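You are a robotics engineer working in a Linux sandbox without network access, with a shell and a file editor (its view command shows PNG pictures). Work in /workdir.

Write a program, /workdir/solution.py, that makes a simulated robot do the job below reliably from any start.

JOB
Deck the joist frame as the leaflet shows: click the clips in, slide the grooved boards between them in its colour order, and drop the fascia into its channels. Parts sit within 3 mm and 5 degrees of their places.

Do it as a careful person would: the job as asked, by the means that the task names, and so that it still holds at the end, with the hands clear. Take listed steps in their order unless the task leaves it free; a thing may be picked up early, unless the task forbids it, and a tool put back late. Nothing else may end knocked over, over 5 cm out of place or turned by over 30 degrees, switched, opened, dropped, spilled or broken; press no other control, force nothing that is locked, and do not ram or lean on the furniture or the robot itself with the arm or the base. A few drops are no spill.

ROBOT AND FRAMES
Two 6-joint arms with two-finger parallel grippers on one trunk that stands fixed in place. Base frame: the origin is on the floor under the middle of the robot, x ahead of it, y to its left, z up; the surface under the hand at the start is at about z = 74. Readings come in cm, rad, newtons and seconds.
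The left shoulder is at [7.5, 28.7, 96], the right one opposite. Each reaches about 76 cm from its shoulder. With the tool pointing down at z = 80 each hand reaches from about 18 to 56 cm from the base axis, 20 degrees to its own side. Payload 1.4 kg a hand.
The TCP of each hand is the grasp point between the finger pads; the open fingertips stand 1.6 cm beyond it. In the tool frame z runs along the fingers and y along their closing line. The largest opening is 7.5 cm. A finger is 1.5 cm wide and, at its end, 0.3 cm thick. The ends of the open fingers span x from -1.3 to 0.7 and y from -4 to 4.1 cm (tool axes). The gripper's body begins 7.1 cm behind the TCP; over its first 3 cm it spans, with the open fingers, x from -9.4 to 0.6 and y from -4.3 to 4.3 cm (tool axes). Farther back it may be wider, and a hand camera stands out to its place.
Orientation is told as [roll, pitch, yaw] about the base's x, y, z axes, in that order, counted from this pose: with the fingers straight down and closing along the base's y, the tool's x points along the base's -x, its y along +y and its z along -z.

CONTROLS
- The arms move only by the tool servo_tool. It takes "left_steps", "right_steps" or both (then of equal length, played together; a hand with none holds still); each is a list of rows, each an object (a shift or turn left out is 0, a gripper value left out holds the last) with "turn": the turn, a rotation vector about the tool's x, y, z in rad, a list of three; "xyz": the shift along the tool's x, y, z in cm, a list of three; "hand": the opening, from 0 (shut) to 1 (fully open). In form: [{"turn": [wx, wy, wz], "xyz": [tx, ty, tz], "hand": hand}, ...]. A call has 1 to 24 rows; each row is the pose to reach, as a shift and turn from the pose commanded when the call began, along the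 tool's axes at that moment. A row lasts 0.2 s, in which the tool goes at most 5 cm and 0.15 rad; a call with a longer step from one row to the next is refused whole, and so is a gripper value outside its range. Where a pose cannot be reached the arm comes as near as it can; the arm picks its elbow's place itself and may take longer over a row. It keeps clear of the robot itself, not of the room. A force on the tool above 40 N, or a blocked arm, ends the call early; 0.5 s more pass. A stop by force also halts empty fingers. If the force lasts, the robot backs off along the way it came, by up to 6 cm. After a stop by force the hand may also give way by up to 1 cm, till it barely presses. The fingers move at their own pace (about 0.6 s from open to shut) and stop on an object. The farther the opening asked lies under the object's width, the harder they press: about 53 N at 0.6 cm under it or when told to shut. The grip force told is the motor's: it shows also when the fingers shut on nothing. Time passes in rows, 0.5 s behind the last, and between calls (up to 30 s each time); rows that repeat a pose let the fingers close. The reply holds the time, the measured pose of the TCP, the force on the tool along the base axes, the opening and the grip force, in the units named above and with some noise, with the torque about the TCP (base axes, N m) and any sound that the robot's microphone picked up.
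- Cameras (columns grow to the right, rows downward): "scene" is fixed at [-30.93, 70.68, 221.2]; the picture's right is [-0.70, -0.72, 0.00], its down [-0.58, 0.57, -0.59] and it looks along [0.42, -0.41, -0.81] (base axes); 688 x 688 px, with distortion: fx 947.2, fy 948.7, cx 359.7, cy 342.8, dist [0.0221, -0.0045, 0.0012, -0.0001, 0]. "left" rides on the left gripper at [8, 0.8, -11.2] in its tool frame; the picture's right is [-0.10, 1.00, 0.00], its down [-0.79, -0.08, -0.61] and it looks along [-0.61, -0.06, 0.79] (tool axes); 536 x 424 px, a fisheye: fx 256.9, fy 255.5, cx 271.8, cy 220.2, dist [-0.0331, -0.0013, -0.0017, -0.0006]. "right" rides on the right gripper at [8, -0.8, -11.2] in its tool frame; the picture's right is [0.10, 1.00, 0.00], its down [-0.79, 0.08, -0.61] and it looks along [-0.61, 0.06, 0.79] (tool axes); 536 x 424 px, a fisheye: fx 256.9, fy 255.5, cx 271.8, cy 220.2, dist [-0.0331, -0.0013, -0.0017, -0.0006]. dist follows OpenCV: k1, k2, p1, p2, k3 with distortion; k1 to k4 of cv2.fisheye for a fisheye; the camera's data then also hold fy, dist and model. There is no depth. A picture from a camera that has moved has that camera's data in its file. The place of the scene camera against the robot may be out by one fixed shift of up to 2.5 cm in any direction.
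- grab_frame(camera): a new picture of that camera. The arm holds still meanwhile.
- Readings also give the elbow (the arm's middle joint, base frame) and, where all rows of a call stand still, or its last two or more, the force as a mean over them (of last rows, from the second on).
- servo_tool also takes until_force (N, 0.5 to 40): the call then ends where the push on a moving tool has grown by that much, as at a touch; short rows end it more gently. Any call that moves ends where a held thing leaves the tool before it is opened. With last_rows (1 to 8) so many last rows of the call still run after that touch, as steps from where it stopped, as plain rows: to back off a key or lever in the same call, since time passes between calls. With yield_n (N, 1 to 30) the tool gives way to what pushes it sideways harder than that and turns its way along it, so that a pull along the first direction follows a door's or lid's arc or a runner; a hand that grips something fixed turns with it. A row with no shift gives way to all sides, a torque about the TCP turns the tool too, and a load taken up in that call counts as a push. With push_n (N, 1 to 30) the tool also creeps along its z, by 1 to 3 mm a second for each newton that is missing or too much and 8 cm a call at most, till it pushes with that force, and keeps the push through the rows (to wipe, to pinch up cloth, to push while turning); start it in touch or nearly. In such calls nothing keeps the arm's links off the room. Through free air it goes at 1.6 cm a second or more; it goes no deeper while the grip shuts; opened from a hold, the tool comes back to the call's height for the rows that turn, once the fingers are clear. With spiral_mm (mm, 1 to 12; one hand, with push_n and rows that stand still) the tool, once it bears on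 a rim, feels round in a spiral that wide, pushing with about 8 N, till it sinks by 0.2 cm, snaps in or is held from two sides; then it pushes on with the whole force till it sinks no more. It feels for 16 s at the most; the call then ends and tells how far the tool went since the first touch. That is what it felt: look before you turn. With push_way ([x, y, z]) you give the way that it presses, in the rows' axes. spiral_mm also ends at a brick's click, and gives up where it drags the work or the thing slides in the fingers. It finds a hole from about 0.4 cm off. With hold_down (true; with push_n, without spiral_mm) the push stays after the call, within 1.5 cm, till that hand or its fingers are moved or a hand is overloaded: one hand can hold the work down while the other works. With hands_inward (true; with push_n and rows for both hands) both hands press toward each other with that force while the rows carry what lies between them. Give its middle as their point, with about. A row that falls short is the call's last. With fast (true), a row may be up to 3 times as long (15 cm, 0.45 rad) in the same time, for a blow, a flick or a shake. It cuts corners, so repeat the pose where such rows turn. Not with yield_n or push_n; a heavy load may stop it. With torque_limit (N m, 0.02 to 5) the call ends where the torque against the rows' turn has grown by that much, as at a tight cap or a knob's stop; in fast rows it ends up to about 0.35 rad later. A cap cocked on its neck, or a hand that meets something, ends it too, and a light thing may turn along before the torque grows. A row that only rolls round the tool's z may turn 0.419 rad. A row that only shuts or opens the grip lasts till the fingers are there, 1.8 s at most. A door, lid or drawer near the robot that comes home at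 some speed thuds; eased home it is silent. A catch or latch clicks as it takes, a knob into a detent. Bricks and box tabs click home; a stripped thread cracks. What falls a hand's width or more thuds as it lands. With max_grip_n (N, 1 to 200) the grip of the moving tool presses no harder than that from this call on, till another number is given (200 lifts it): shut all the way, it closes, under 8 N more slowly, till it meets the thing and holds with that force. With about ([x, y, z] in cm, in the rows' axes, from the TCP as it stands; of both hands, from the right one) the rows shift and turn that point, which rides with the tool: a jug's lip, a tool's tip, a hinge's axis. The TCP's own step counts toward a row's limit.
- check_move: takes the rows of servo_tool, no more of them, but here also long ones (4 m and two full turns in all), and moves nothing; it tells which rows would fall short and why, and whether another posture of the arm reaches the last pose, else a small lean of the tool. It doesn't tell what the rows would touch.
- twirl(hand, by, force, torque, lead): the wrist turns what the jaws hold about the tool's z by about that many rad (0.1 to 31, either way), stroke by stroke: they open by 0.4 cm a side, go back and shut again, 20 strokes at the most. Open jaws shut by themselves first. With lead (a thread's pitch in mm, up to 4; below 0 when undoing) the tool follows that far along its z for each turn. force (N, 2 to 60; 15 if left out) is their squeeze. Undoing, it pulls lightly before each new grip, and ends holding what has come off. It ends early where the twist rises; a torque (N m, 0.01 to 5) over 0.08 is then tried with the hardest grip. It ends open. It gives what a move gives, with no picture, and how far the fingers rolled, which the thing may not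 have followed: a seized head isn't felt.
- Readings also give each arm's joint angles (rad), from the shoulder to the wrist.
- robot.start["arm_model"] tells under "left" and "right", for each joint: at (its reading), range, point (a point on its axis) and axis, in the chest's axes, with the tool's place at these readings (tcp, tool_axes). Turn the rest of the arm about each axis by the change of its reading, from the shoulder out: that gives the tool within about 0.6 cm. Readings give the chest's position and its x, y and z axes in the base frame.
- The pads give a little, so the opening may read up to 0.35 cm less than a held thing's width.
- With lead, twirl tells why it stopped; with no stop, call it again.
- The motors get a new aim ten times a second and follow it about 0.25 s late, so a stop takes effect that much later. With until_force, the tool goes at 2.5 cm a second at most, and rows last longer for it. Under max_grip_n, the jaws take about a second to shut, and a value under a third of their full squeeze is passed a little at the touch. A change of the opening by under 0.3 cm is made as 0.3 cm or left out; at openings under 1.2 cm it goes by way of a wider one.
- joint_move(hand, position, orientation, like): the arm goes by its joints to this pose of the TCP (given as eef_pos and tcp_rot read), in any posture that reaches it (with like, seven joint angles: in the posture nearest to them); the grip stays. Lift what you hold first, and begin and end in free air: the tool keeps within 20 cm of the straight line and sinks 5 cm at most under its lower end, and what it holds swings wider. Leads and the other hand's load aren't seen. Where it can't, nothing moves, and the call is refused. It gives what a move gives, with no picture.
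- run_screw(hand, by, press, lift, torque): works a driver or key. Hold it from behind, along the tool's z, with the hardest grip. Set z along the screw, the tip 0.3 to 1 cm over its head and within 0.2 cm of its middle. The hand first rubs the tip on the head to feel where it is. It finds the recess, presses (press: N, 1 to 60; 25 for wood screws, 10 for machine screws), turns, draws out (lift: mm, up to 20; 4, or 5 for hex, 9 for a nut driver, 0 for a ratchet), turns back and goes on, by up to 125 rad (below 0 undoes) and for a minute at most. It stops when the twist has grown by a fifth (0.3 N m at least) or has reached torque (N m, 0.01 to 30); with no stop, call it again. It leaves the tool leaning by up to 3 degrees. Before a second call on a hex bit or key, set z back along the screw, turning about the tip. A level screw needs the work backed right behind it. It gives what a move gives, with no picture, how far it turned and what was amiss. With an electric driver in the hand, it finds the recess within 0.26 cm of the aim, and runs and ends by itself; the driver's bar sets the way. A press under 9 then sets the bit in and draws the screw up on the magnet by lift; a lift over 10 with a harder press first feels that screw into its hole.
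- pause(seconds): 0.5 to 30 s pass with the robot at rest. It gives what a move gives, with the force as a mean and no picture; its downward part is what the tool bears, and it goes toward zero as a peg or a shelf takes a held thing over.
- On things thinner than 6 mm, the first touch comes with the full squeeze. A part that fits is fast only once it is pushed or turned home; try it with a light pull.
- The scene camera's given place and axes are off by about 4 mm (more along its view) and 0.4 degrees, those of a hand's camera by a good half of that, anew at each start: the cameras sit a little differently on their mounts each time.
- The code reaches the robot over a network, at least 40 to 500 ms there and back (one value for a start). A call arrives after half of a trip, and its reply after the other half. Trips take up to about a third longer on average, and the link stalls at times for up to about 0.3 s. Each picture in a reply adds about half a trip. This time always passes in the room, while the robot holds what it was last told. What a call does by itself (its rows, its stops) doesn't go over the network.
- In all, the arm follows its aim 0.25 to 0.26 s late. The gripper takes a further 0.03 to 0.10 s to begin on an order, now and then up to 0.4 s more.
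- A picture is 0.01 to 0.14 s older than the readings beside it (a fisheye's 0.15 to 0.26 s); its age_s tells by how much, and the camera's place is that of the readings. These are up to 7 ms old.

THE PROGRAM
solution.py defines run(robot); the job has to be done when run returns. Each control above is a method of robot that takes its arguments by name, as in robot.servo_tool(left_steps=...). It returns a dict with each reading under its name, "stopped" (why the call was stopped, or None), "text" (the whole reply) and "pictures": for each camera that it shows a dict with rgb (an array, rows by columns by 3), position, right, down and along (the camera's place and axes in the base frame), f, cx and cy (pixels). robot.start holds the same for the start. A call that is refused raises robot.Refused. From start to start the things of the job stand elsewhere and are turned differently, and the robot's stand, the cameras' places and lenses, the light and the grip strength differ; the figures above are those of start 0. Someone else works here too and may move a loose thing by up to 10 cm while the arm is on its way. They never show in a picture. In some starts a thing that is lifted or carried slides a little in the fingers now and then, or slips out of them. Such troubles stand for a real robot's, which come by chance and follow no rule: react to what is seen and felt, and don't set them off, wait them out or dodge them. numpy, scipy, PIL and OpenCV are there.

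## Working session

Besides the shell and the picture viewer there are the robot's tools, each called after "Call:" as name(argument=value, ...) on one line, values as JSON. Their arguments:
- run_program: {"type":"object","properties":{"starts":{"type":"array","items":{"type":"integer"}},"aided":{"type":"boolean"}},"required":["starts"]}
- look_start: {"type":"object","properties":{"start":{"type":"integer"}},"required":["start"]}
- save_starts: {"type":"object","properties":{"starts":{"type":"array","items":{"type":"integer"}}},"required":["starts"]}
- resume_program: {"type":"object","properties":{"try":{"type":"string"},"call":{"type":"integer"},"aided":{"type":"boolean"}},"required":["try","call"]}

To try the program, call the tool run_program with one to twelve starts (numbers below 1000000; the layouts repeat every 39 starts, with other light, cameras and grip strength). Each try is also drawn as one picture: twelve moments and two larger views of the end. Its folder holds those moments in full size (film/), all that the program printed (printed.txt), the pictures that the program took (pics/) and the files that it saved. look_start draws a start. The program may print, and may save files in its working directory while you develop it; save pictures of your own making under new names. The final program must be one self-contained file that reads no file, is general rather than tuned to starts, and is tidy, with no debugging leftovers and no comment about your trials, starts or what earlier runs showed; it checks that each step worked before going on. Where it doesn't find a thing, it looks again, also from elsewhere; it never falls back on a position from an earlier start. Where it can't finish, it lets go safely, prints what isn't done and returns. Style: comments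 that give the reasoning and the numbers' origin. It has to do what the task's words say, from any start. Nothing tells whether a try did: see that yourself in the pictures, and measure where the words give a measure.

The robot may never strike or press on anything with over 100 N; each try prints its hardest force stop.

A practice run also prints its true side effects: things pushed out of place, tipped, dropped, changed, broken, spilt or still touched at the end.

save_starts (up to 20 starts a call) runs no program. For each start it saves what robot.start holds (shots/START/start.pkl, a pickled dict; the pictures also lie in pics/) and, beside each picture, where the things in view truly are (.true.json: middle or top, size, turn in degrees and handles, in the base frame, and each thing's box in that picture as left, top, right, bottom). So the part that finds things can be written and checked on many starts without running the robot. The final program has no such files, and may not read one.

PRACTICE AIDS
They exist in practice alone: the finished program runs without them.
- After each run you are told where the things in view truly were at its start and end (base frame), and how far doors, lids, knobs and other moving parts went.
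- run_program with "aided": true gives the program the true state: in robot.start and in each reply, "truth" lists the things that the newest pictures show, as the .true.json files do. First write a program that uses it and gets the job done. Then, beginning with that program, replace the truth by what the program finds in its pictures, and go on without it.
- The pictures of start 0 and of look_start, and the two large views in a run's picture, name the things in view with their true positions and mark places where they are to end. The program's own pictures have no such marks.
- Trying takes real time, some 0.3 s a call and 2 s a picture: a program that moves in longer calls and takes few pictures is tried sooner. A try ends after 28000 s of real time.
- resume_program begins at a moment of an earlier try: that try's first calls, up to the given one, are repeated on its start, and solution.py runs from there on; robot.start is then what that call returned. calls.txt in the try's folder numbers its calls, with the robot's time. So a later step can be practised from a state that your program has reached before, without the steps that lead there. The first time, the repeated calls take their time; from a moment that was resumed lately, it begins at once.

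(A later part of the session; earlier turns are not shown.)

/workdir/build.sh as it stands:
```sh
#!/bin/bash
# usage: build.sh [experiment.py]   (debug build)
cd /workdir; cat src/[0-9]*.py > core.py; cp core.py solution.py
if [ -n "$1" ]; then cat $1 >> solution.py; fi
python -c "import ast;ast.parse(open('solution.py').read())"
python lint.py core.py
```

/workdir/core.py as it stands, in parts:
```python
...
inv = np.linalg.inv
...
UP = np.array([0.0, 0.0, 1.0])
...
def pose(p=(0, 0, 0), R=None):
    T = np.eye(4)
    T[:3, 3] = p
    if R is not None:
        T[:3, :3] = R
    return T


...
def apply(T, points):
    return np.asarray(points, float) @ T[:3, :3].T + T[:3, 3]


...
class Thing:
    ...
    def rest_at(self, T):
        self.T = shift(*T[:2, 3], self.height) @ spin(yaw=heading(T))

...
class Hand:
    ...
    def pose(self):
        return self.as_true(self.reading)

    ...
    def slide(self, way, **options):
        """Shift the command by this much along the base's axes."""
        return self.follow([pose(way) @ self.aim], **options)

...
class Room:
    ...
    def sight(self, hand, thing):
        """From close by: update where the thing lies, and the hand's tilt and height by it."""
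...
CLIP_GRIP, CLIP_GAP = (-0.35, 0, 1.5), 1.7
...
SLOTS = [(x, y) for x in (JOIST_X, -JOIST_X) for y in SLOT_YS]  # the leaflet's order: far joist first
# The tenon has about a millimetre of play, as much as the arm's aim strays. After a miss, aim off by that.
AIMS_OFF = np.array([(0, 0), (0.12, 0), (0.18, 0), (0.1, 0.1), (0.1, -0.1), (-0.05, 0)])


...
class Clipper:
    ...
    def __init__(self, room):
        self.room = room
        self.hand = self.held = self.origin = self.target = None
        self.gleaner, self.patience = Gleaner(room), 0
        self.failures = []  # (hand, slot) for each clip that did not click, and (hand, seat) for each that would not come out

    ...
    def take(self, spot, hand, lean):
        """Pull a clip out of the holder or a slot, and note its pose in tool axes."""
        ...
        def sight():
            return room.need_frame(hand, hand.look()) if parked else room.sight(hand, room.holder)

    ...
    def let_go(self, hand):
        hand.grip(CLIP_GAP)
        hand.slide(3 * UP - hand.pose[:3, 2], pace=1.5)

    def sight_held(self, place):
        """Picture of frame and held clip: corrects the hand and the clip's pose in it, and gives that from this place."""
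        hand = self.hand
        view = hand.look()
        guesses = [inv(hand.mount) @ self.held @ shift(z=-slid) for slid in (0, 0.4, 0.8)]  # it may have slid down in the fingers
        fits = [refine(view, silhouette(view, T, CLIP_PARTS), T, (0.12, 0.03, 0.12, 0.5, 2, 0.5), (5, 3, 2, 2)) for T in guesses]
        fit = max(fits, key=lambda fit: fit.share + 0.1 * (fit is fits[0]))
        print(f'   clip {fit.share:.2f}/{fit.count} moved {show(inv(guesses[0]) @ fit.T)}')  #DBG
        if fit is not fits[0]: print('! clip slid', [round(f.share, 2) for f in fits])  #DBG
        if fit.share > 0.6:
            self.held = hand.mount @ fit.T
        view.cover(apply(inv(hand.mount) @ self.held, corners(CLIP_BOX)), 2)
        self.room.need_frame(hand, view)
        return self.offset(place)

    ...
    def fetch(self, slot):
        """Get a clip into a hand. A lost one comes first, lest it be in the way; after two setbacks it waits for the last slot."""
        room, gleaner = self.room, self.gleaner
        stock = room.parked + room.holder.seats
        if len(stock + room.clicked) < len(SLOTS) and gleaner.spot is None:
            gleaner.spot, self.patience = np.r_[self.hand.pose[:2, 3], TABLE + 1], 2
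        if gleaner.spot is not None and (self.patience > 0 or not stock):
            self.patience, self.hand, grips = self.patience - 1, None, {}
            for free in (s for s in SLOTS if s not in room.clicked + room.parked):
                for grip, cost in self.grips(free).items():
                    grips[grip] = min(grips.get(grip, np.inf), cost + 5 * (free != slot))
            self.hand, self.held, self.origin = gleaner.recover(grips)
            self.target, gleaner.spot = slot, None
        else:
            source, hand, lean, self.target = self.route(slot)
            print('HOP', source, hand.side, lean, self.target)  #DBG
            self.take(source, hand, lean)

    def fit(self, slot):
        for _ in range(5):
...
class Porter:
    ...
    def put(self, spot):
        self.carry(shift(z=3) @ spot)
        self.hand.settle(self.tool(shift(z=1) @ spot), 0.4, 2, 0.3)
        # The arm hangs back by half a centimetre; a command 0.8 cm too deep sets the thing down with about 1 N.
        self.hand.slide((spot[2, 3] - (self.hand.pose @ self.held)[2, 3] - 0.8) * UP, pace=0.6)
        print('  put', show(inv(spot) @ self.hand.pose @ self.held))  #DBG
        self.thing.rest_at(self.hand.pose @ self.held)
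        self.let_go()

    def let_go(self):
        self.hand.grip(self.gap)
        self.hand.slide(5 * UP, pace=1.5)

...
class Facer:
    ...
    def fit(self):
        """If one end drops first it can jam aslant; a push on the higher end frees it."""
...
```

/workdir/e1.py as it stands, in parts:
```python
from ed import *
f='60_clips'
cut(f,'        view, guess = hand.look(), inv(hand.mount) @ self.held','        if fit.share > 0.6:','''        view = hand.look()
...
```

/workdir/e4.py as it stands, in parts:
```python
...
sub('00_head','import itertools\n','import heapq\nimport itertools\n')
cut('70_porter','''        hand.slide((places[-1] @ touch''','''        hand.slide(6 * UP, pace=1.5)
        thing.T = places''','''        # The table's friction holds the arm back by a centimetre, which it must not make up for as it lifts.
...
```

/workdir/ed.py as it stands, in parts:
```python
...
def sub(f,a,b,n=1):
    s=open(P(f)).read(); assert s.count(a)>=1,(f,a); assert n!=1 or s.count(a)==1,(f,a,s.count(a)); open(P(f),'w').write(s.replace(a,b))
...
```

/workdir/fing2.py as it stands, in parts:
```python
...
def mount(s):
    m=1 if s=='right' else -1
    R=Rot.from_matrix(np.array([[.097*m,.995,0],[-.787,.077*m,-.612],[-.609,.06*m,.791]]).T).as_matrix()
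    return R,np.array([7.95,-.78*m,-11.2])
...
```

```bash
cd /workdir && sed -n '150,314p' src/62_strays.py
```

```text
        gaps = np.min([points[:, 2] - TABLE] + [distance_to_box(points, *box) for box in boxes], 0)
        spare = (gaps - 0.08 * norm(points - T[:3, 3], axis=1)).min()  # the wrist may be 5 degrees off
        bearing = (inv(T @ hand.mount) @ room.frame)[:3, 3]
        cost += np.clip(8 * (0.6 - bearing[2] / norm(bearing)), 0, 6)
        return cost + hand.strain(shift(z=5) @ T) / 2 + 5 * max(0, 0.6 - spare) if spare > -0.1 else np.inf

    def overlook(self, spot):
        """Two sights of this spot, 8 cm apart, from where the frame hides least of the table round it; rather from a new side."""
        room, options, sights = self.room, [], []
        floor = apply(inv(room.frame), (*spot[:2], TABLE + 1)) + corners([(-2, 0, 2), (-1, 1), [0]])
        for side in itertools.product(room.hands, (-10, 5, 20, 35, 48), range(-90, 91, 30)):
            hand, lean, yaw = side
            # The spot is then 24 cm from the camera, and clear of the fingers in its picture.
            tools = [shift(y=aside) @ tool_at(spot, lean, yaw) @ inv(pose(hand.mount[:3, 3] + (-4, 0, 24))) for aside in (-4, 4)]
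            hidden = np.mean([behind(floor, (inv(room.frame) @ T @ hand.mount)[:3, 3], FRAME_SOLIDS) for T in tools])
            stale = sum(side == other and norm(spot - where) < 5 for other, where in self.viewed)
            options.append((30 * hidden + abs(lean) / 20 + abs(yaw) / 60 + 6 * stale, side, tools))
        _, option = cheapest(options, lambda side, tools: sum(self.leeway_cost(side[0], shift(z=-2) @ T, FULL_GAP) for T in tools) / 2)
        if option:
            side, tools = option
            print('OVERLOOK', spot, _, side[0].side, side[1:])  #DBG
            self.viewed.append((side, spot))
            for T in tools:
                room.travel(side[0], T, FULL_GAP)
                sights.append(self.sight(side[0]))
        return sights

    def locate(self):
        """The clip's pose. It is sought where it fell, then between the joists and all round the frame."""
        room = self.room
        table = np.dstack([GRID, np.full(GRID.shape[:2], TABLE)])
        within = distance_to_box(table, room.frame, grown(BENCH, 3)) == 0
        for box in CHANNEL_BOXES:  # they are dark inside
            within &= distance_to_box(table, room.frame, box) > 0.5
        elsewhere = [(0, -6), (0, 6), (-17, 0), (-15, -24), (2, -24), (-5, -40), (-15, 24), (2, 24)]
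        spots = [self.spot, *sorted(apply(room.frame, [(x, y, 1 - FRAME_HEIGHT) for x, y in elsewhere]), key=lambda p: norm(p - self.spot))]
        best = (0.35, None)  # a clip that is half hidden has to do if nothing better shows
        for spot in spots:
            for _ in range(2):  # what shows at the pictures' edges gets a closer look
                sights = self.overlook(spot)
                found = itertools.islice(dark_spots(sights, within), 4 if sights else 0)
                T, share = max((self.match(sights, p) for p in found), key=lambda fit: fit[1], default=(None, 0))
                if share < 0.25:
                    break
                if share > best[0] and norm((T[:3, 3] - spot)[:2]) < 7:
                    best = (share, T)
                if best[0] > 0.5:
                    return best[1]
                spot = T[:3, 3]
        if best[1] is None:
            raise Setback('the fallen clip is nowhere to be seen')
        return best[1]

    def match(self, sights, spot):
        """Two pictures leave its tilt uncertain, so a clip is taken to rest on what is under it unless it plainly leans."""
        room = self.room
        boxes = [(room.frame, box) for box in FRAME_SOLIDS] + [(thing.T, thing.box) for thing in room.loose if thing.T is not None]
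        floor = max([TABLE] + [T[2, 3] + top for T, (x, y, (_, top)) in boxes if distance_to_box(spot, T, (x, y, (top, 9))) == 0])
        resting, leaning = match_clip(sights, pose(spot), (1, 180), floor), match_clip(sights, pose(spot), (0.6, 180))
        return leaning if leaning[1] > resting[1] + 0.12 else resting

    def holds(self, T):
        """(Cost, hand, tool pose, opening, whether askew) of the holds on a clip in this pose.

        By its fin it can go to its slot; each time that it has to be set down before that counts 10.
        The fingers' backs slope by 18 degrees, so rolled by that much they go straight down along a wall.
        """
        leans, rolls = (-33, -28, -15, 0, 10, 20, 30, 38, 45), (0, -18, 18)
        for ((hand, lean), cost), flip, roll in itertools.product(self.grips.items() if tilt(T) < 40 else (), (0, 180), rolls):
            place = T @ spin(roll, 0, flip) @ inv(WAIST)
            yield cost + abs(roll) / 3, hand, clip_grasp(place, lean), CLIP_GAP, False
        # Its ends are 2.6 cm apart and its wings' tips 1.9 cm.
        for hand, (turn, gap), lean in itertools.product(self.room.hands, ((0, 4), (90, 3.3), (180, 4), (270, 3.3)), leans):
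            if abs((T @ spin(yaw=turn))[2, 0]) < 0.35:
                tool = tool_at(T[:3, 3], lean, heading(T @ spin(yaw=turn)) + 90) @ inv(PINCH)
                later = min(10, *(awkwardness(upright @ inv(T) @ tool) for upright in UPRIGHTS))
                yield 10 + awkwardness(tool) + later, hand, tool, gap, False
        # Met askew, it turns between the pads as they shut.
        for yaw, roll, lean in itertools.product(range(-90, 91, 30), rolls, leans[2:-1]):
            tool = pose(T[:3, 3] + abs(roll) / 40 * UP) @ spin(roll, 0, heading(self.room.frame) + yaw) @ tool_at((0, 0, 0), lean) @ inv(PINCH)
            across = apply(inv(tool) @ T, CLIP_POINTS)[:, 1]
            for hand in self.room.hands:
                yield 25 + awkwardness(tool), hand, tool @ shift(y=(across.min() + across.max()) / 2), np.ptp(across) + 1.1, True

    def best_hold(self, T, bound=np.inf):
        def extra(hand, tool, gap, _):
            return self.leeway_cost(hand, tool, gap) + 8 * sum(other is hand and norm((T - tool)[:3]) < 1.5 for other, T in self.barred)

        return cheapest(self.holds(T), extra, bound)

    def pick(self, T, hand, tool, gap, askew):
        """Take the clip, steering by its picture wherever that shows it."""
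        self.barred.append((hand, tool))
        held, high = inv(tool) @ T, max(4, CLEAR + 1 - tool[2, 3])
        self.room.travel(hand, hand.drawn_in(shift(z=high) @ tool), gap, height=CLEAR + 4)
        for above, slack in ((high, 1.2), (2.5, 0.5), (1.8, 0.3)):
            hand.settle(shift(z=above) @ T @ inv(held), 0.2, 2, 0.4)
            if (hand.pose @ held - T)[2, 3] > above + 1.2:
                hand.slide(high * UP, pace=1.5)
                raise Setback('something is in the way of the fingers')
            seen, share = match_clip([self.sight(hand)], T, (slack, 4))
            if share > 0.7:  # one picture tells the direction well, but not the distance
                eye, ray = hand.camera[:3, 3], (seen - hand.camera)[:3, 3]
                T = pose(eye + ray * (T[2, 3] - eye[2]) / ray[2], T[:3, :3])
        hand.settle(T @ inv(held), tries=1)
        hand.slide(max(0, (hand.reading - hand.aim)[2, 3]) * UP)  # should the fingertips bear on the table
        hand.grip(0)
        if not 0.35 < hand.gap < (0.9 if gap == CLIP_GAP else 4.4):
            hand.grip(max(gap, hand.gap + 1))
            hand.slide(high * UP, pace=1.5)
            raise Setback('the fingers missed the fallen clip')
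        self.hand, self.held, self.askew = hand, pose((inv(hand.pose) @ T)[:3, 3] * (1, 0, 1), held[:3, :3]), askew
        hand.load, hand.cargo = min(hand.gap, 0.6), np.zeros((0, 3))  # it may yet turn and leave the fingers closer
        hand.slide(high * UP, pace=1.5)

    def unload(self):
        """Set a clip that is held by its waist on the free table, in the pose from which it is easiest to go on."""
        room, hand = self.room, self.hand
        if not (hand and hand.load):
            return
        spots = apply(room.frame, corners([range(-22, 12, 4), range(-36, 37, 4), [-FRAME_HEIGHT]]))
        spots = spots[np.min([distance_to_box(spots, *obstacle) for obstacle in room.obstacles(None)], 0) > 5]
        rests = [(awkwardness(rest @ inv(self.held)) + 10 * (tilt(rest) > 45), rest) for rest in UPRIGHTS + LYING if not self.askew]
        rests.append((20, pose(R=(self.barred[-1][1] @ self.held)[:3, :3])))  # as it lay
        options = [(cost + 0.05 * norm(spot - room.frame[:3, 3]), pose(spot - apply(rest, CLIP_POINTS)[:, 2].min() * UP) @ spin(yaw=yaw) @ rest)
                   for cost, rest in rests if cost < np.inf for spot in spots for yaw in range(0, 360, 30)]

        def extra(T):  # its next hold counts with what it costs beyond a good one
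            cost = self.leeway_cost(hand, T @ inv(self.held), hand.gap + 1.4)
            return cost + max(0, self.best_hold(T, 25)[0] - (1 if tilt(T) < 45 else 13)) if cost < np.inf else cost

        cost, option = cheapest(options, extra)
        if option is None:
            raise Setback('there is no room to set the clip down')
        tool, self.spot = option[0] @ inv(self.held), option[0][:3, 3]
        print('PUT', cost, show(inv(room.frame) @ option[0]), '|', show(tool @ pose(R=DOWN)))  #DBG
        room.travel(hand, shift(z=5) @ tool, height=CLEAR + 4)
        for above in (2, 1):
            room.sight_frame(hand, hand.look())
            hand.settle(shift(z=above) @ tool, 0.5, 2, 0.3, 0.02, self.held)
        hand.slide((((tool - hand.pose) @ self.held)[2, 3] - 0.4) * UP, pace=0.4)
        hand.grip(hand.gap + 1.4)
        hand.slide(6 * UP, pace=1)
        self.barred, self.viewed = [], []

    def recover(self, grips):
        """Gives the hand that ends up holding the clip by its fin, the clip's pose in its axes, and where it took it."""
        self.grips = grips
        self.room.review()  # the hands will move low among the other things
        for thing in self.room.loose:
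            self.room.find(thing)
        for _ in range(5):
            T = self.locate()
            self.spot, hold = T[:3, 3], self.best_hold(T)[1]
            if hold is None:
                raise Setback('no hand gets at the fallen clip')
            print('!GLEAN', apply(inv(self.room.frame), T[:3, 3]).round(), round(tilt(T)), hold[0].side, round(hold[2], 1), hold[3], Rotation.from_matrix(hold[1][:3, :3] @ DOWN).as_euler('xyz', True).round(), [round(t['tilt']) for t in LOG[-1]['truth'] or [] if 'deck clip' in t['name'] and norm(t['centre'] - T[:3, 3]) < 2])  #DBG
            self.pick(T, *hold)
            if hold[2] == CLIP_GAP:
                self.hand = None
                return hold[0], between_pads(self.held @ inv(WAIST)), hold[1]
            self.unload()
        raise Setback('the fallen clip does not stay upright')
```

```bash
cd /workdir && python - <<'EOF'
from ed import *
sub('60_clips', """# The tenon has about a millimetre of play, as much as the arm's aim strays. After a miss, aim off by that.
AIMS_OFF = np.array([(0, 0), (0.12, 0), (0.18, 0), (0.1, 0.1), (0.1, -0.1), (-0.05, 0)])
""", """# The tenon has about a millimetre of play, as much as the arm's aim strays and as it swerves forward on its way down.
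# After a miss, aim off by that; at last by twice that, for a clip that does not sit in the fingers as it was taken.
AIMS_OFF = np.array([(-0.08, 0), (0, 0), (0.12, 0), (-0.12, 0), (0, 0.1), (0, -0.1), (0.27, 0), (-0.27, 0)])
""")
sub('60_clips', "self.hand = self.held = self.origin = self.target = None", "self.hand = self.held = self.taken = self.origin = self.target = None")
sub('60_clips', """            self.held = hand.mount @ fit.T
""", """            # A picture hardly tells how far off the clip is, and each fit would creep on from the last. But the
            # pinched spot slides downwards if at all, so most of its creep is taken back along the line of sight.
            spot = apply(hand.mount @ fit.T, np.array(CLIP_GRIP))
            ray, crept = spot - hand.mount[:3, 3], apply(inv(self.taken), spot)[0] - CLIP_GRIP[0]
            self.held = pose(-0.7 * crept * ray / (ray @ self.taken[:3, 0])) @ hand.mount @ fit.T
""")
sub('60_clips', """            self.take(source, hand, lean)
""", """            self.take(source, hand, lean)
        self.taken = self.held
""")
sub('70_porter', """        self.thing.rest_at(self.hand.pose @ self.held)
        self.let_go()
""", """        self.thing.rest_at(self.hand.pose @ self.held)
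        self.hand.slide(0.5 * max(0, (self.hand.reading - self.hand.aim)[2, 3]) * UP, rest=0)  # or the opening fingers would hit the table
        self.let_go()
""")
EOF
./build.sh x8.py; grep -n "pusher" -B3 -A3 src/75_boards.py | sed -n '/A board that slid/,+6p'
```

```text
248-            # A board that slid down in the fingers has passed for a hand that is lower than it is; that would push over its top.
249-            before = hand.pose  #DBG
250-            room.sight_frame(hand, hand.look())
251:            print('! pusher', (hand.pose - before)[:3, 3], np.degrees(rotvec(hand.pose @ inv(before))).round(1), min(leans, key=leans.get, default=35))  #DBG
252-            hand.settle(tool(room.laid[self.lane] + 1.0), 0.3, 2, 0.3)
253-            caught = room.laid[self.lane] > entered
254-            if caught:
```

```bash
cd /workdir && sed -i "s/print('! pusher'/print('  pusher'/" src/75_boards.py && ./build.sh x8.py
```

```text
(no output)
```

Call:
run_program(starts=[271,272,273,274,275,276,277,278,279,280,281,282], aided=true)

```text
start 271: the program ran to its end; ended at 748 s after 395 calls; force stops 0; side effects: none; picture: runs/069_start271/film.png
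truly, at the start (base frame, cm): grey grooved board middle [50.7, 38.4, 75.2], turned -87.0 degrees; beige grooved board middle [50.1, 49.0, 75.2], turned -89.0 degrees; red grooved board middle [32.1, 39.4, 75.2], turned -136.0 degrees; white fascia board middle [29.0, -14.9, 77.7], turned -98.0 degrees; black deck clip middle [45.7, -4.7, 76.6], turned -88.0 degrees; black deck clip middle [45.8, -8.5, 76.6], turned -88.0 degrees; black deck clip middle [46.0, -12.3, 76.6], turned -88.0 degrees; black deck clip middle [46.1, -16.1, 76.6], turned -88.0 degrees; black deck clip middle [50.7, -4.6, 76.6], turned -88.0 degrees; black deck clip middle [50.8, -8.4, 76.6], turned -88.0 degrees; black deck clip middle [51.0, -12.1, 76.6], turned -88.0 degrees; black deck clip middle [51.1, -15.9, 76.6], turned -88.0 degrees; folded blue t-shirt middle [34.8, -50.2, 77.1], turned -89.0 degrees; folded blue t-shirt middle [35.1, -49.8, 75.0], turned -91.0 degrees; deck leaflet middle [69.6, 6.2, 87.3], turned -101.0 degrees; clip holder middle [48.4, -10.3, 75.0], turned -88.0 degrees
truly, at the end (base frame, cm): grey grooved board middle [43.2, 21.5, 80.2], turned -90.0 degrees; beige grooved board middle [43.2, 15.0, 80.2], turned -90.0 degrees; red grooved board middle [43.2, 8.6, 80.2], turned -89.0 degrees; white fascia board middle [33.8, 15.1, 77.7], turned -90.0 degrees; black deck clip middle [48.2, 24.6, 79.6], turned -90.0 degrees; black deck clip middle [48.2, 11.8, 79.6], turned -90.0 degrees; black deck clip middle [48.2, 5.4, 79.6], turned -90.0 degrees; black deck clip middle [38.2, 24.6, 79.6], turned -90.0 degrees; black deck clip middle [48.2, 18.2, 79.6], turned -90.0 degrees; black deck clip middle [38.2, 18.2, 79.6], turned -90.0 degrees; black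 deck clip middle [38.2, 11.8, 79.6], turned -90.0 degrees; black deck clip middle [38.2, 5.4, 79.6], turned -90.0 degrees; folded blue t-shirt middle [34.8, -50.2, 77.1], turned -89.0 degrees; folded blue t-shirt middle [35.1, -49.8, 75.0], turned -91.0 degrees; clip holder middle [47.9, -10.2, 75.0], turned -89.0 degrees
! rim
! back out grey board [-4.07  0.31 -1.08]
! 575.9 572.4 the red board is not where it was
! []
 116 pics 753s

start 272: the program ran to its end; ended at 811 s after 425 calls; force stops 0; side effects: none; picture: runs/069_start272/film.png
truly, at the start (base frame, cm): grey grooved board middle [57.3, 21.1, 75.2], turned -84.0 degrees; beige grooved board middle [54.2, 30.2, 75.2], turned -93.0 degrees; red grooved board middle [34.9, 15.9, 75.2], turned 5.0 degrees; white fascia board middle [33.5, -17.7, 77.7], turned -65.0 degrees; black deck clip middle [48.9, -22.4, 76.6], turned -95.0 degrees; black deck clip middle [48.6, -26.1, 76.6], turned -95.0 degrees; black deck clip middle [48.2, -29.9, 76.6], turned -95.0 degrees; black deck clip middle [47.9, -33.7, 76.6], turned -95.0 degrees; black deck clip middle [53.9, -22.8, 76.6], turned -95.0 degrees; black deck clip middle [53.5, -26.6, 76.6], turned -95.0 degrees; black deck clip middle [53.2, -30.4, 76.6], turned -95.0 degrees; black deck clip middle [52.9, -34.1, 76.6], turned -95.0 degrees; folded blue t-shirt middle [44.7, -65.2, 77.1], turned -89.0 degrees; folded blue t-shirt middle [45.0, -64.8, 75.0], turned -91.0 degrees; clip holder middle [50.9, -28.2, 75.0], turned -95.0 degrees
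truly, at the end (base frame, cm): grey grooved board middle [53.2, 6.4, 80.2], turned -90.0 degrees; beige grooved board middle [53.3, 0.0, 80.2], turned -90.0 degrees; red grooved board middle [53.3, -6.4, 80.2], turned -90.0 degrees; white fascia board middle [43.7, 0.0, 77.7], turned 90.0 degrees; black deck clip middle [58.2, 9.6, 79.6], turned -90.0 degrees; black deck clip middle [58.2, -9.6, 79.6], turned -90.0 degrees; black deck clip middle [58.2, -3.2, 79.6], turned -90.0 degrees; black deck clip middle [48.2, 9.6, 79.6], turned -90.0 degrees; black deck clip middle [48.2, 3.2, 79.6], turned -90.0 degrees; black deck clip middle [48.2, -3.2, 79.6], turned -90.0 degrees; black deck clip middle [48.2, -9.6, 79.6], turned -90.0 degrees; black deck clip middle [58.2, 3.2, 79.6], turned -90.0 degrees; clip holder middle [50.1, -28.3, 75.0], turned -96.0 degrees; orange border piece middle [47.2, 48.9, 75.1], turned -1.0 degrees; brown border piece middle [47.2, 55.5, 75.1], turned 1.0 degrees
! rim
! 428.3 414.2 what the left hand held has slipped out
! back out beige board [-6.15 -0.11  1.26]
! 630.6 645.6 what the right hand held has slipped out
! []
 121 pics 824s

start 273: the program ran to its end; ended at 807 s after 415 calls; force stops 0; side effects: none; picture: runs/069_start273/film.png
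truly, at the start (base frame, cm): grey grooved board middle [67.3, 26.1, 75.2], turned -98.0 degrees; beige grooved board middle [59.8, 37.1, 75.2], turned -91.0 degrees; red grooved board middle [35.6, 23.8, 75.2], turned 30.0 degrees; white fascia board middle [32.8, -18.5, 77.7], turned -101.0 degrees; black deck clip middle [41.6, -18.4, 76.6], turned -83.0 degrees; black deck clip middle [42.0, -22.1, 76.6], turned -83.0 degrees; black deck clip middle [42.4, -25.9, 76.6], turned -83.0 degrees; black deck clip middle [42.8, -29.7, 76.6], turned -83.0 degrees; black deck clip middle [46.5, -17.8, 76.6], turned -83.0 degrees; black deck clip middle [46.9, -21.6, 76.6], turned -83.0 degrees; black deck clip middle [47.4, -25.4, 76.6], turned -83.0 degrees; black deck clip middle [47.8, -29.1, 76.6], turned -83.0 degrees; folded blue t-shirt middle [44.8, -60.2, 77.1], turned -89.0 degrees; folded blue t-shirt middle [45.1, -59.8, 75.0], turned -91.0 degrees; clip holder middle [44.7, -23.7, 75.0], turned -83.0 degrees
truly, at the end (base frame, cm): grey grooved board middle [53.3, 11.4, 80.2], turned -90.0 degrees; beige grooved board middle [53.3, 5.0, 80.2], turned -90.0 degrees; red grooved board middle [53.3, -1.4, 80.2], turned 90.0 degrees; white fascia board middle [43.7, 5.0, 77.7], turned -90.0 degrees; black deck clip middle [58.2, -4.6, 79.6], turned -90.0 degrees; black deck clip middle [58.2, 14.6, 79.6], turned -90.0 degrees; black deck clip middle [58.2, 8.2, 79.6], turned -90.0 degrees; black deck clip middle [58.2, 1.8, 79.6], turned -91.0 degrees; black deck clip middle [48.2, 14.6, 79.6], turned -90.0 degrees; black deck clip middle [48.2, 8.2, 79.6], turned -90.0 degrees; black deck clip middle [48.2, 1.8, 79.6], turned -90.0 degrees; black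 deck clip middle [48.2, -4.6, 79.6], turned -90.0 degrees; clip holder middle [43.8, -23.8, 75.0], turned -84.0 degrees; orange border piece middle [47.2, 53.9, 75.1], turned -1.0 degrees; folded blue t-shirt middle [44.8, -60.2, 77.1], turned -89.0 degrees; folded blue t-shirt middle [45.1, -59.8, 75.0], turned -91.0 degrees
! rim
! rim
! []
 126 pics 830s

start 274: the program ran to its end; ended at 780 s after 420 calls; force stops 0; side effects: none; picture: runs/069_start274/film.png
truly, at the start (base frame, cm): grey grooved board middle [54.5, 26.0, 75.2], turned -96.0 degrees; beige grooved board middle [67.2, 35.1, 75.2], turned -98.0 degrees; red grooved board middle [34.0, 25.9, 75.2], turned -14.0 degrees; white fascia board middle [33.8, -10.9, 77.7], turned -68.0 degrees; black deck clip middle [50.3, -13.5, 76.6], turned -98.0 degrees; black deck clip middle [49.8, -17.2, 76.6], turned -98.0 degrees; black deck clip middle [49.2, -21.0, 76.6], turned -98.0 degrees; black deck clip middle [48.7, -24.8, 76.6], turned -98.0 degrees; black deck clip middle [55.3, -14.2, 76.6], turned -98.0 degrees; black deck clip middle [54.7, -17.9, 76.6], turned -98.0 degrees; black deck clip middle [54.2, -21.7, 76.6], turned -98.0 degrees; black deck clip middle [53.7, -25.5, 76.6], turned -98.0 degrees; folded blue t-shirt middle [44.8, -60.2, 77.1], turned -89.0 degrees; folded blue t-shirt middle [45.1, -59.8, 75.0], turned -91.0 degrees
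truly, at the end (base frame, cm): grey grooved board middle [53.3, 11.4, 80.2], turned -90.0 degrees; beige grooved board middle [53.3, 5.0, 80.2], turned -90.0 degrees; red grooved board middle [53.3, -1.3, 80.2], turned -90.0 degrees; white fascia board middle [43.7, 5.1, 77.7], turned -90.0 degrees; black deck clip middle [58.2, 14.6, 79.6], turned -90.0 degrees; black deck clip middle [58.2, -4.6, 79.6], turned -90.0 degrees; black deck clip middle [58.2, 1.8, 79.6], turned -89.0 degrees; black deck clip middle [48.2, 14.6, 79.6], turned -90.0 degrees; black deck clip middle [58.2, 8.2, 79.6], turned -91.0 degrees; black deck clip middle [48.2, 8.2, 79.6], turned -90.0 degrees; black deck clip middle [48.2, 1.8, 79.6], turned -90.0 degrees; black deck clip middle [48.2, -4.6, 79.6], turned -90.0 degrees; clip holder middle [51.0, -19.6, 75.0], turned -98.0 degrees; orange border piece middle [47.2, 53.9, 75.1], turned -1.0 degrees; folded blue t-shirt middle [44.8, -60.2, 77.1], turned -89.0 degrees; folded blue t-shirt middle [45.1, -59.8, 75.0], turned -91.0 degrees
! rim
! push again 0.21176788521434098
! []
 125 pics 781s

start 275: the program ran to its end; ended at 732 s after 394 calls; force stops 0; side effects: none; picture: runs/069_start275/film.png
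truly, at the start (base frame, cm): grey grooved board middle [52.5, 23.2, 75.2], turned -91.0 degrees; beige grooved board middle [56.6, 33.5, 75.2], turned -80.0 degrees; red grooved board middle [30.3, 19.4, 75.2], turned -166.0 degrees; white fascia board middle [28.1, -19.4, 77.7], turned -83.0 degrees; black deck clip middle [39.2, -25.2, 76.6], turned -78.0 degrees; black deck clip middle [40.0, -28.9, 76.6], turned -78.0 degrees; black deck clip middle [40.7, -32.7, 76.6], turned -78.0 degrees; black deck clip middle [41.5, -36.4, 76.6], turned -78.0 degrees; black deck clip middle [44.1, -24.2, 76.6], turned -78.0 degrees; black deck clip middle [44.9, -27.9, 76.6], turned -78.0 degrees; black deck clip middle [45.6, -31.6, 76.6], turned -78.0 degrees; black deck clip middle [46.4, -35.4, 76.6], turned -78.0 degrees; clip holder middle [42.8, -30.3, 75.0], turned -78.0 degrees
truly, at the end (base frame, cm): grey grooved board middle [48.3, 6.5, 80.2], turned -90.0 degrees; beige grooved board middle [48.3, 0.0, 80.2], turned -90.0 degrees; red grooved board middle [48.3, -6.4, 80.2], turned -90.0 degrees; white fascia board middle [38.7, 0.0, 77.7], turned -90.0 degrees; black deck clip middle [43.2, -9.6, 79.6], turned -89.0 degrees; black deck clip middle [53.2, 9.6, 79.6], turned -91.0 degrees; black deck clip middle [53.2, 3.2, 79.6], turned -90.0 degrees; black deck clip middle [53.2, -9.6, 79.6], turned -90.0 degrees; black deck clip middle [43.2, 9.6, 79.6], turned -90.0 degrees; black deck clip middle [43.2, 3.2, 79.6], turned -90.0 degrees; black deck clip middle [43.2, -3.2, 79.6], turned -90.0 degrees; clip holder middle [42.3, -30.2, 75.0], turned -79.0 degrees; orange border piece middle [42.2, 48.9, 75.1], turned -1.0 degrees; brown border piece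 middle [42.2, 55.5, 75.1], turned 1.0 degrees
! rim
! rim
! rim
! back out grey board [-6.06 -0.07 -1.17]
! push again 0.26912980292089195
! []
 116 pics 767s

start 276: the program ran to its end; ended at 954 s after 498 calls; force stops 0; side effects: none; picture: runs/069_start276/film.png
truly, at the start (base frame, cm): grey grooved board middle [46.9, 27.7, 75.2], turned -82.0 degrees; beige grooved board middle [51.9, 38.6, 75.2], turned -93.0 degrees; red grooved board middle [25.1, 28.2, 75.2], turned -22.0 degrees; white fascia board middle [23.6, -23.0, 77.7], turned -80.0 degrees; black deck clip middle [33.1, -13.4, 76.6], turned -86.0 degrees; black deck clip middle [33.4, -17.2, 76.6], turned -86.0 degrees; black deck clip middle [33.6, -21.0, 76.6], turned -86.0 degrees; black deck clip middle [33.9, -24.8, 76.6], turned -86.0 degrees; black deck clip middle [38.1, -13.1, 76.6], turned -86.0 degrees; black deck clip middle [38.3, -16.9, 76.6], turned -86.0 degrees; black deck clip middle [38.6, -20.7, 76.6], turned -86.0 degrees; black deck clip middle [38.9, -24.4, 76.6], turned -86.0 degrees; clip holder middle [36.0, -18.9, 75.0], turned -86.0 degrees; deck leaflet middle [67.2, -4.3, 87.3], turned -89.0 degrees
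truly, at the end (base frame, cm): grey grooved board middle [43.3, 11.5, 80.2], turned -90.0 degrees; beige grooved board middle [43.2, 5.0, 80.2], turned -90.0 degrees; red grooved board middle [43.2, -1.4, 80.2], turned 90.0 degrees; white fascia board middle [33.7, 5.0, 77.8], turned -90.0 degrees; black deck clip middle [48.2, 14.6, 79.6], turned -90.0 degrees; black deck clip middle [48.2, 8.2, 79.6], turned -91.0 degrees; black deck clip middle [38.2, 8.2, 79.6], turned -90.0 degrees; black deck clip middle [38.2, 1.8, 79.6], turned -90.0 degrees; black deck clip middle [48.2, 1.8, 79.6], turned -90.0 degrees; black deck clip middle [48.2, -4.6, 79.6], turned -90.0 degrees; black deck clip middle [38.2, 14.6, 79.6], turned -90.0 degrees; black deck clip middle [38.2, -4.6, 79.6], turned -90.0 degrees; clip holder middle [36.1, -19.0, 75.0], turned -89.0 degrees; orange border piece middle [37.2, 53.9, 75.1], turned -1.0 degrees; folded blue t-shirt middle [34.8, -60.2, 77.1], turned -89.0 degrees; brown border piece middle [37.2, 60.5, 75.1], turned 1.0 degrees
! rim
! push again 0.2093886894119361
! 602.4 615.4 what the right hand held has slipped out
! 665.4 713.8 the fascia is not where it was
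! 839.7 826.3 the fascia has fallen over
! []
 149 pics 873s

start 277: the program ran to its end; ended at 846 s after 451 calls; force stops 0; side effects: none; picture: runs/069_start277/film.png
truly, at the start (base frame, cm): grey grooved board middle [55.1, 32.5, 75.2], turned -78.0 degrees; beige grooved board middle [64.8, 42.8, 75.2], turned -98.0 degrees; red grooved board middle [35.0, 32.5, 75.2], turned -1.0 degrees; white fascia board middle [27.4, -7.6, 77.7], turned -90.0 degrees; black deck clip middle [49.4, -16.4, 76.6], turned -79.0 degrees; black deck clip middle [50.1, -20.1, 76.6], turned -79.0 degrees; black deck clip middle [50.8, -23.9, 76.6], turned -79.0 degrees; black deck clip middle [51.6, -27.6, 76.6], turned -79.0 degrees; black deck clip middle [54.3, -15.4, 76.6], turned -79.0 degrees; black deck clip middle [55.0, -19.2, 76.6], turned -79.0 degrees; black deck clip middle [55.7, -22.9, 76.6], turned -79.0 degrees; black deck clip middle [56.5, -26.6, 76.6], turned -79.0 degrees; folded blue t-shirt middle [44.8, -55.2, 77.1], turned -89.0 degrees; folded blue t-shirt middle [45.1, -54.8, 75.0], turned -91.0 degrees; clip holder middle [52.9, -21.5, 75.0], turned -79.0 degrees
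truly, at the end (base frame, cm): grey grooved board middle [53.3, 16.4, 80.2], turned -90.0 degrees; beige grooved board middle [53.2, 10.0, 80.2], turned -90.0 degrees; red grooved board middle [53.3, 3.6, 80.2], turned -90.0 degrees; white fascia board middle [43.8, 10.0, 77.7], turned -90.0 degrees; black deck clip middle [58.2, 19.6, 79.6], turned -90.0 degrees; black deck clip middle [58.2, 13.2, 79.6], turned -90.0 degrees; black deck clip middle [58.2, 6.8, 79.6], turned -91.0 degrees; black deck clip middle [58.2, 0.4, 79.6], turned -90.0 degrees; black deck clip middle [48.2, 19.6, 79.6], turned -89.0 degrees; black deck clip middle [48.2, 13.2, 79.6], turned -91.0 degrees; black deck clip middle [48.2, 6.8, 79.6], turned -89.0 degrees; black deck clip middle [48.2, 0.4, 79.6], turned -90.0 degrees; clip holder middle [52.1, -21.7, 75.0], turned -78.0 degrees; folded blue t-shirt middle [44.8, -55.2, 77.1], turned -89.0 degrees; folded blue t-shirt middle [45.1, -54.8, 75.0], turned -91.0 degrees
! rim
! rim
! guide in 4.7925062447198705 0.2557932579362081
! []
 131 pics 841s

start 278: the program ran to its end; ended at 726 s after 397 calls; force stops 0; side effects: none; picture: runs/069_start278/film.png
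truly, at the start (base frame, cm): grey grooved board middle [46.1, 33.2, 75.2], turned -94.0 degrees; beige grooved board middle [55.3, 44.5, 75.2], turned -87.0 degrees; red grooved board middle [26.1, 31.7, 75.2], turned -4.0 degrees; white fascia board middle [25.0, -5.5, 77.7], turned -88.0 degrees; black deck clip middle [42.3, -11.9, 76.6], turned -130.0 degrees; black deck clip middle [39.9, -14.8, 76.6], turned -130.0 degrees; black deck clip middle [37.4, -17.7, 76.6], turned -130.0 degrees; black deck clip middle [35.0, -20.6, 76.6], turned -130.0 degrees; black deck clip middle [46.1, -15.1, 76.6], turned -130.0 degrees; black deck clip middle [43.7, -18.0, 76.6], turned -130.0 degrees; black deck clip middle [41.3, -20.9, 76.6], turned -130.0 degrees; black deck clip middle [38.9, -23.8, 76.6], turned -130.0 degrees; folded blue t-shirt middle [34.7, -55.2, 77.1], turned -89.0 degrees; folded blue t-shirt middle [35.0, -54.8, 75.0], turned -91.0 degrees; clip holder middle [40.6, -17.8, 75.0], turned -130.0 degrees
truly, at the end (base frame, cm): grey grooved board middle [43.2, 16.4, 80.2], turned -90.0 degrees; beige grooved board middle [43.2, 10.0, 80.2], turned -90.0 degrees; red grooved board middle [43.3, 3.6, 80.2], turned -90.0 degrees; white fascia board middle [33.7, 10.1, 77.7], turned -90.0 degrees; black deck clip middle [48.2, 19.6, 79.6], turned -90.0 degrees; black deck clip middle [48.2, 13.2, 79.6], turned -90.0 degrees; black deck clip middle [48.2, 6.8, 79.6], turned -89.0 degrees; black deck clip middle [48.2, 0.4, 79.6], turned -90.0 degrees; black deck clip middle [38.2, 19.6, 79.6], turned -90.0 degrees; black deck clip middle [38.2, 13.2, 79.6], turned -90.0 degrees; black deck clip middle [38.2, 6.8, 79.6], turned -90.0 degrees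; black deck clip middle [38.2, 0.4, 79.6], turned -90.0 degrees; clip holder middle [39.8, -17.7, 75.0], turned -127.0 degrees; folded blue t-shirt middle [34.7, -55.2, 77.1], turned -89.0 degrees; folded blue t-shirt middle [35.0, -54.8, 75.0], turned -91.0 degrees; orange border piece middle [37.2, 58.9, 75.1], turned -1.0 degrees
! rim
! ledge caught [ 3.34 -0.29  0.04]
! guide in 4.715212824673603 0.28405362365115394
! []
 118 pics 757s

start 279: the program ran to its end; ended at 579 s after 328 calls; force stops 0; side effects: none; picture: runs/069_start279/film.png
truly, at the start (base frame, cm): grey grooved board middle [45.6, 21.7, 75.2], turned -78.0 degrees; beige grooved board middle [56.5, 31.6, 75.2], turned -92.0 degrees; red grooved board middle [26.8, 21.3, 75.2], turned -25.0 degrees; white fascia board middle [28.1, -26.2, 77.7], turned -101.0 degrees; black deck clip middle [43.1, -25.7, 76.6], turned -76.0 degrees; black deck clip middle [44.1, -29.3, 76.6], turned -76.0 degrees; black deck clip middle [45.0, -33.0, 76.6], turned -76.0 degrees; black deck clip middle [45.9, -36.7, 76.6], turned -76.0 degrees; black deck clip middle [47.9, -24.4, 76.6], turned -76.0 degrees; black deck clip middle [48.9, -28.1, 76.6], turned -76.0 degrees; black deck clip middle [49.8, -31.8, 76.6], turned -76.0 degrees; black deck clip middle [50.8, -35.5, 76.6], turned -76.0 degrees; clip holder middle [46.9, -30.6, 75.0], turned -76.0 degrees; folded blue t-shirt middle [34.7, -65.2, 77.1], turned -89.0 degrees; deck leaflet middle [69.0, -4.2, 87.3], turned -98.0 degrees
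truly, at the end (base frame, cm): grey grooved board middle [43.2, 6.4, 80.2], turned -90.0 degrees; beige grooved board middle [43.3, 0.0, 80.2], turned -90.0 degrees; red grooved board middle [43.3, -6.4, 80.2], turned -90.0 degrees; white fascia board middle [33.8, -0.1, 77.7], turned -90.0 degrees; black deck clip middle [48.2, 3.2, 79.6], turned -91.0 degrees; black deck clip middle [48.2, 9.6, 79.6], turned -92.0 degrees; black deck clip middle [48.2, -3.2, 79.6], turned -90.0 degrees; black deck clip middle [48.2, -9.6, 79.6], turned -90.0 degrees; black deck clip middle [38.2, 9.6, 79.6], turned -90.0 degrees; black deck clip middle [38.2, 3.2, 79.6], turned -90.0 degrees; black deck clip middle [38.2, -3.2, 79.6], turned -90.0 degrees; black deck clip middle [38.2, -9.6, 79.6], turned -90.0 degrees; clip holder middle [45.9, -30.8, 75.0], turned -74.0 degrees; orange border piece middle [37.2, 48.9, 75.1], turned -1.0 degrees; brown border piece middle [37.2, 55.5, 75.1], turned 1.0 degrees; orange border piece middle [53.2, 48.9, 75.1], turned -1.0 degrees
! []
 100 pics 616s

start 280: the program ran to its end; ended at 1024 s after 535 calls; force stops 0; side effects: none; picture: runs/069_start280/film.png
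truly, at the start (base frame, cm): grey grooved board middle [64.2, 30.3, 75.2], turned -96.0 degrees; beige grooved board middle [53.3, 44.6, 75.2], turned 33.0 degrees; red grooved board middle [32.0, 35.9, 75.2], turned 8.0 degrees; white fascia board middle [36.0, -9.5, 77.7], turned -85.0 degrees; black deck clip middle [48.8, -14.7, 76.6], turned -95.0 degrees; black deck clip middle [48.5, -18.5, 76.6], turned -95.0 degrees; black deck clip middle [48.2, -22.3, 76.6], turned -95.0 degrees; black deck clip middle [47.9, -26.1, 76.6], turned -95.0 degrees; black deck clip middle [53.8, -15.1, 76.6], turned -95.0 degrees; black deck clip middle [53.5, -18.9, 76.6], turned -95.0 degrees; black deck clip middle [53.2, -22.7, 76.6], turned -95.0 degrees; black deck clip middle [52.9, -26.5, 76.6], turned -95.0 degrees; folded blue t-shirt middle [44.8, -55.2, 77.1], turned -89.0 degrees; folded blue t-shirt middle [45.1, -54.8, 75.0], turned -91.0 degrees; clip holder middle [50.9, -20.6, 75.0], turned -95.0 degrees
truly, at the end (base frame, cm): grey grooved board middle [53.2, 16.4, 80.2], turned -90.0 degrees; beige grooved board middle [53.3, 10.0, 80.2], turned 90.0 degrees; red grooved board middle [53.3, 3.6, 80.2], turned -90.0 degrees; white fascia board middle [43.8, 10.0, 77.7], turned -90.0 degrees; black deck clip middle [58.2, 19.6, 79.6], turned -90.0 degrees; black deck clip middle [58.2, 13.2, 79.6], turned -90.0 degrees; black deck clip middle [58.2, 0.4, 79.6], turned -90.0 degrees; black deck clip middle [48.2, 19.6, 79.6], turned -90.0 degrees; black deck clip middle [48.2, 13.2, 79.6], turned -90.0 degrees; black deck clip middle [48.2, 6.8, 79.6], turned -90.0 degrees; black deck clip middle [48.2, 0.4, 79.6], turned -91.0 degrees; black deck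 clip middle [58.2, 6.8, 79.6], turned -90.0 degrees; clip holder middle [49.9, -20.6, 75.0], turned -95.0 degrees; folded blue t-shirt middle [44.8, -55.2, 77.1], turned -89.0 degrees; folded blue t-shirt middle [45.1, -54.8, 75.0], turned -91.0 degrees; orange border piece middle [47.2, 58.9, 75.1], turned -1.0 degrees
! rim
! rim
! push again 0.28384281241824105
! 949.3 945.1 what the left hand held has slipped out
! []
 158 pics 934s

start 281: the program ran to its end; ended at 759 s after 389 calls; force stops 0; side effects: none; picture: runs/069_start281/film.png
truly, at the start (base frame, cm): grey grooved board middle [60.9, 27.0, 75.2], turned -79.0 degrees; beige grooved board middle [57.9, 39.8, 75.2], turned -91.0 degrees; red grooved board middle [38.9, 31.4, 75.2], turned 139.0 degrees; white fascia board middle [35.5, -16.6, 77.7], turned -109.0 degrees; black deck clip middle [45.3, -18.4, 76.6], turned -88.0 degrees; black deck clip middle [45.4, -22.2, 76.6], turned -88.0 degrees; black deck clip middle [45.5, -26.0, 76.6], turned -88.0 degrees; black deck clip middle [45.6, -29.8, 76.6], turned -88.0 degrees; black deck clip middle [50.3, -18.2, 76.6], turned -88.0 degrees; black deck clip middle [50.4, -22.0, 76.6], turned -88.0 degrees; black deck clip middle [50.5, -25.8, 76.6], turned -88.0 degrees; black deck clip middle [50.6, -29.6, 76.6], turned -88.0 degrees; clip holder middle [48.0, -24.0, 75.0], turned -88.0 degrees
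truly, at the end (base frame, cm): grey grooved board middle [53.3, 11.5, 80.2], turned -90.0 degrees; beige grooved board middle [53.3, 5.0, 80.2], turned -90.0 degrees; red grooved board middle [53.3, -1.4, 80.2], turned 90.0 degrees; white fascia board middle [43.7, 5.0, 77.7], turned -90.0 degrees; black deck clip middle [58.2, 14.6, 79.6], turned -90.0 degrees; black deck clip middle [58.2, 8.2, 79.6], turned -89.0 degrees; black deck clip middle [58.2, -4.6, 79.6], turned -90.0 degrees; black deck clip middle [58.2, 1.8, 79.6], turned -91.0 degrees; black deck clip middle [48.2, 14.6, 79.6], turned -90.0 degrees; black deck clip middle [48.2, 8.2, 79.6], turned -90.0 degrees; black deck clip middle [48.2, 1.8, 79.6], turned -90.0 degrees; black deck clip middle [48.2, -4.6, 79.6], turned -91.0 degrees; clip holder middle [47.1, -24.1, 75.0], turned -89.0 degrees; orange border piece middle [47.2, 53.9, 75.1], turned -1.0 degrees; folded blue t-shirt middle [44.7, -60.2, 77.1], turned -89.0 degrees; folded blue t-shirt middle [45.0, -59.8, 75.0], turned -91.0 degrees
! []
 114 pics 757s

start 282: the program ran to its end; ended at 938 s after 481 calls; force stops 0; side effects: none; picture: runs/069_start282/film.png
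truly, at the start (base frame, cm): grey grooved board middle [49.5, 36.5, 75.2], turned -71.0 degrees; beige grooved board middle [49.6, 50.0, 75.2], turned -93.0 degrees; red grooved board middle [29.5, 42.3, 75.2], turned -18.0 degrees; white fascia board middle [29.9, -3.2, 77.7], turned -103.0 degrees; black deck clip middle [42.5, -11.9, 76.6], turned -61.0 degrees; black deck clip middle [44.3, -15.3, 76.6], turned -61.0 degrees; black deck clip middle [46.1, -18.6, 76.6], turned -61.0 degrees; black deck clip middle [47.9, -21.9, 76.6], turned -61.0 degrees; black deck clip middle [46.9, -9.5, 76.6], turned -61.0 degrees; black deck clip middle [48.7, -12.9, 76.6], turned -61.0 degrees; black deck clip middle [50.5, -16.2, 76.6], turned -61.0 degrees; black deck clip middle [52.3, -19.5, 76.6], turned -61.0 degrees; folded blue t-shirt middle [39.8, -50.2, 77.1], turned -89.0 degrees; folded blue t-shirt middle [40.1, -49.8, 75.0], turned -91.0 degrees; clip holder middle [47.4, -15.7, 75.0], turned -61.0 degrees
truly, at the end (base frame, cm): grey grooved board middle [48.3, 21.4, 80.2], turned -90.0 degrees; beige grooved board middle [48.2, 15.0, 80.2], turned -90.0 degrees; red grooved board middle [48.3, 8.6, 80.2], turned -90.0 degrees; white fascia board middle [38.8, 15.1, 77.7], turned -90.0 degrees; black deck clip middle [53.2, 24.6, 79.6], turned -90.0 degrees; black deck clip middle [53.2, 18.2, 79.6], turned -89.0 degrees; black deck clip middle [53.2, 11.8, 79.6], turned -91.0 degrees; black deck clip middle [53.2, 5.4, 79.6], turned -90.0 degrees; black deck clip middle [43.2, 24.6, 79.6], turned -90.0 degrees; black deck clip middle [43.2, 18.2, 79.6], turned -89.0 degrees; black deck clip middle [43.2, 11.8, 79.6], turned -90.0 degrees; black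 deck clip middle [43.2, 5.4, 79.6], turned -90.0 degrees; clip holder middle [46.8, -16.0, 75.0], turned -61.0 degrees; folded blue t-shirt middle [39.8, -50.2, 77.1], turned -89.0 degrees; folded blue t-shirt middle [40.1, -49.8, 75.0], turned -91.0 degrees
! rim
! back out red board [-4.11  0.13 -1.1 ]
! ledge caught [ 3.19 -0.03 -0.04]
! ledge missed [ 3.21 -0.04  0.06]
! []
 145 pics 914s
```

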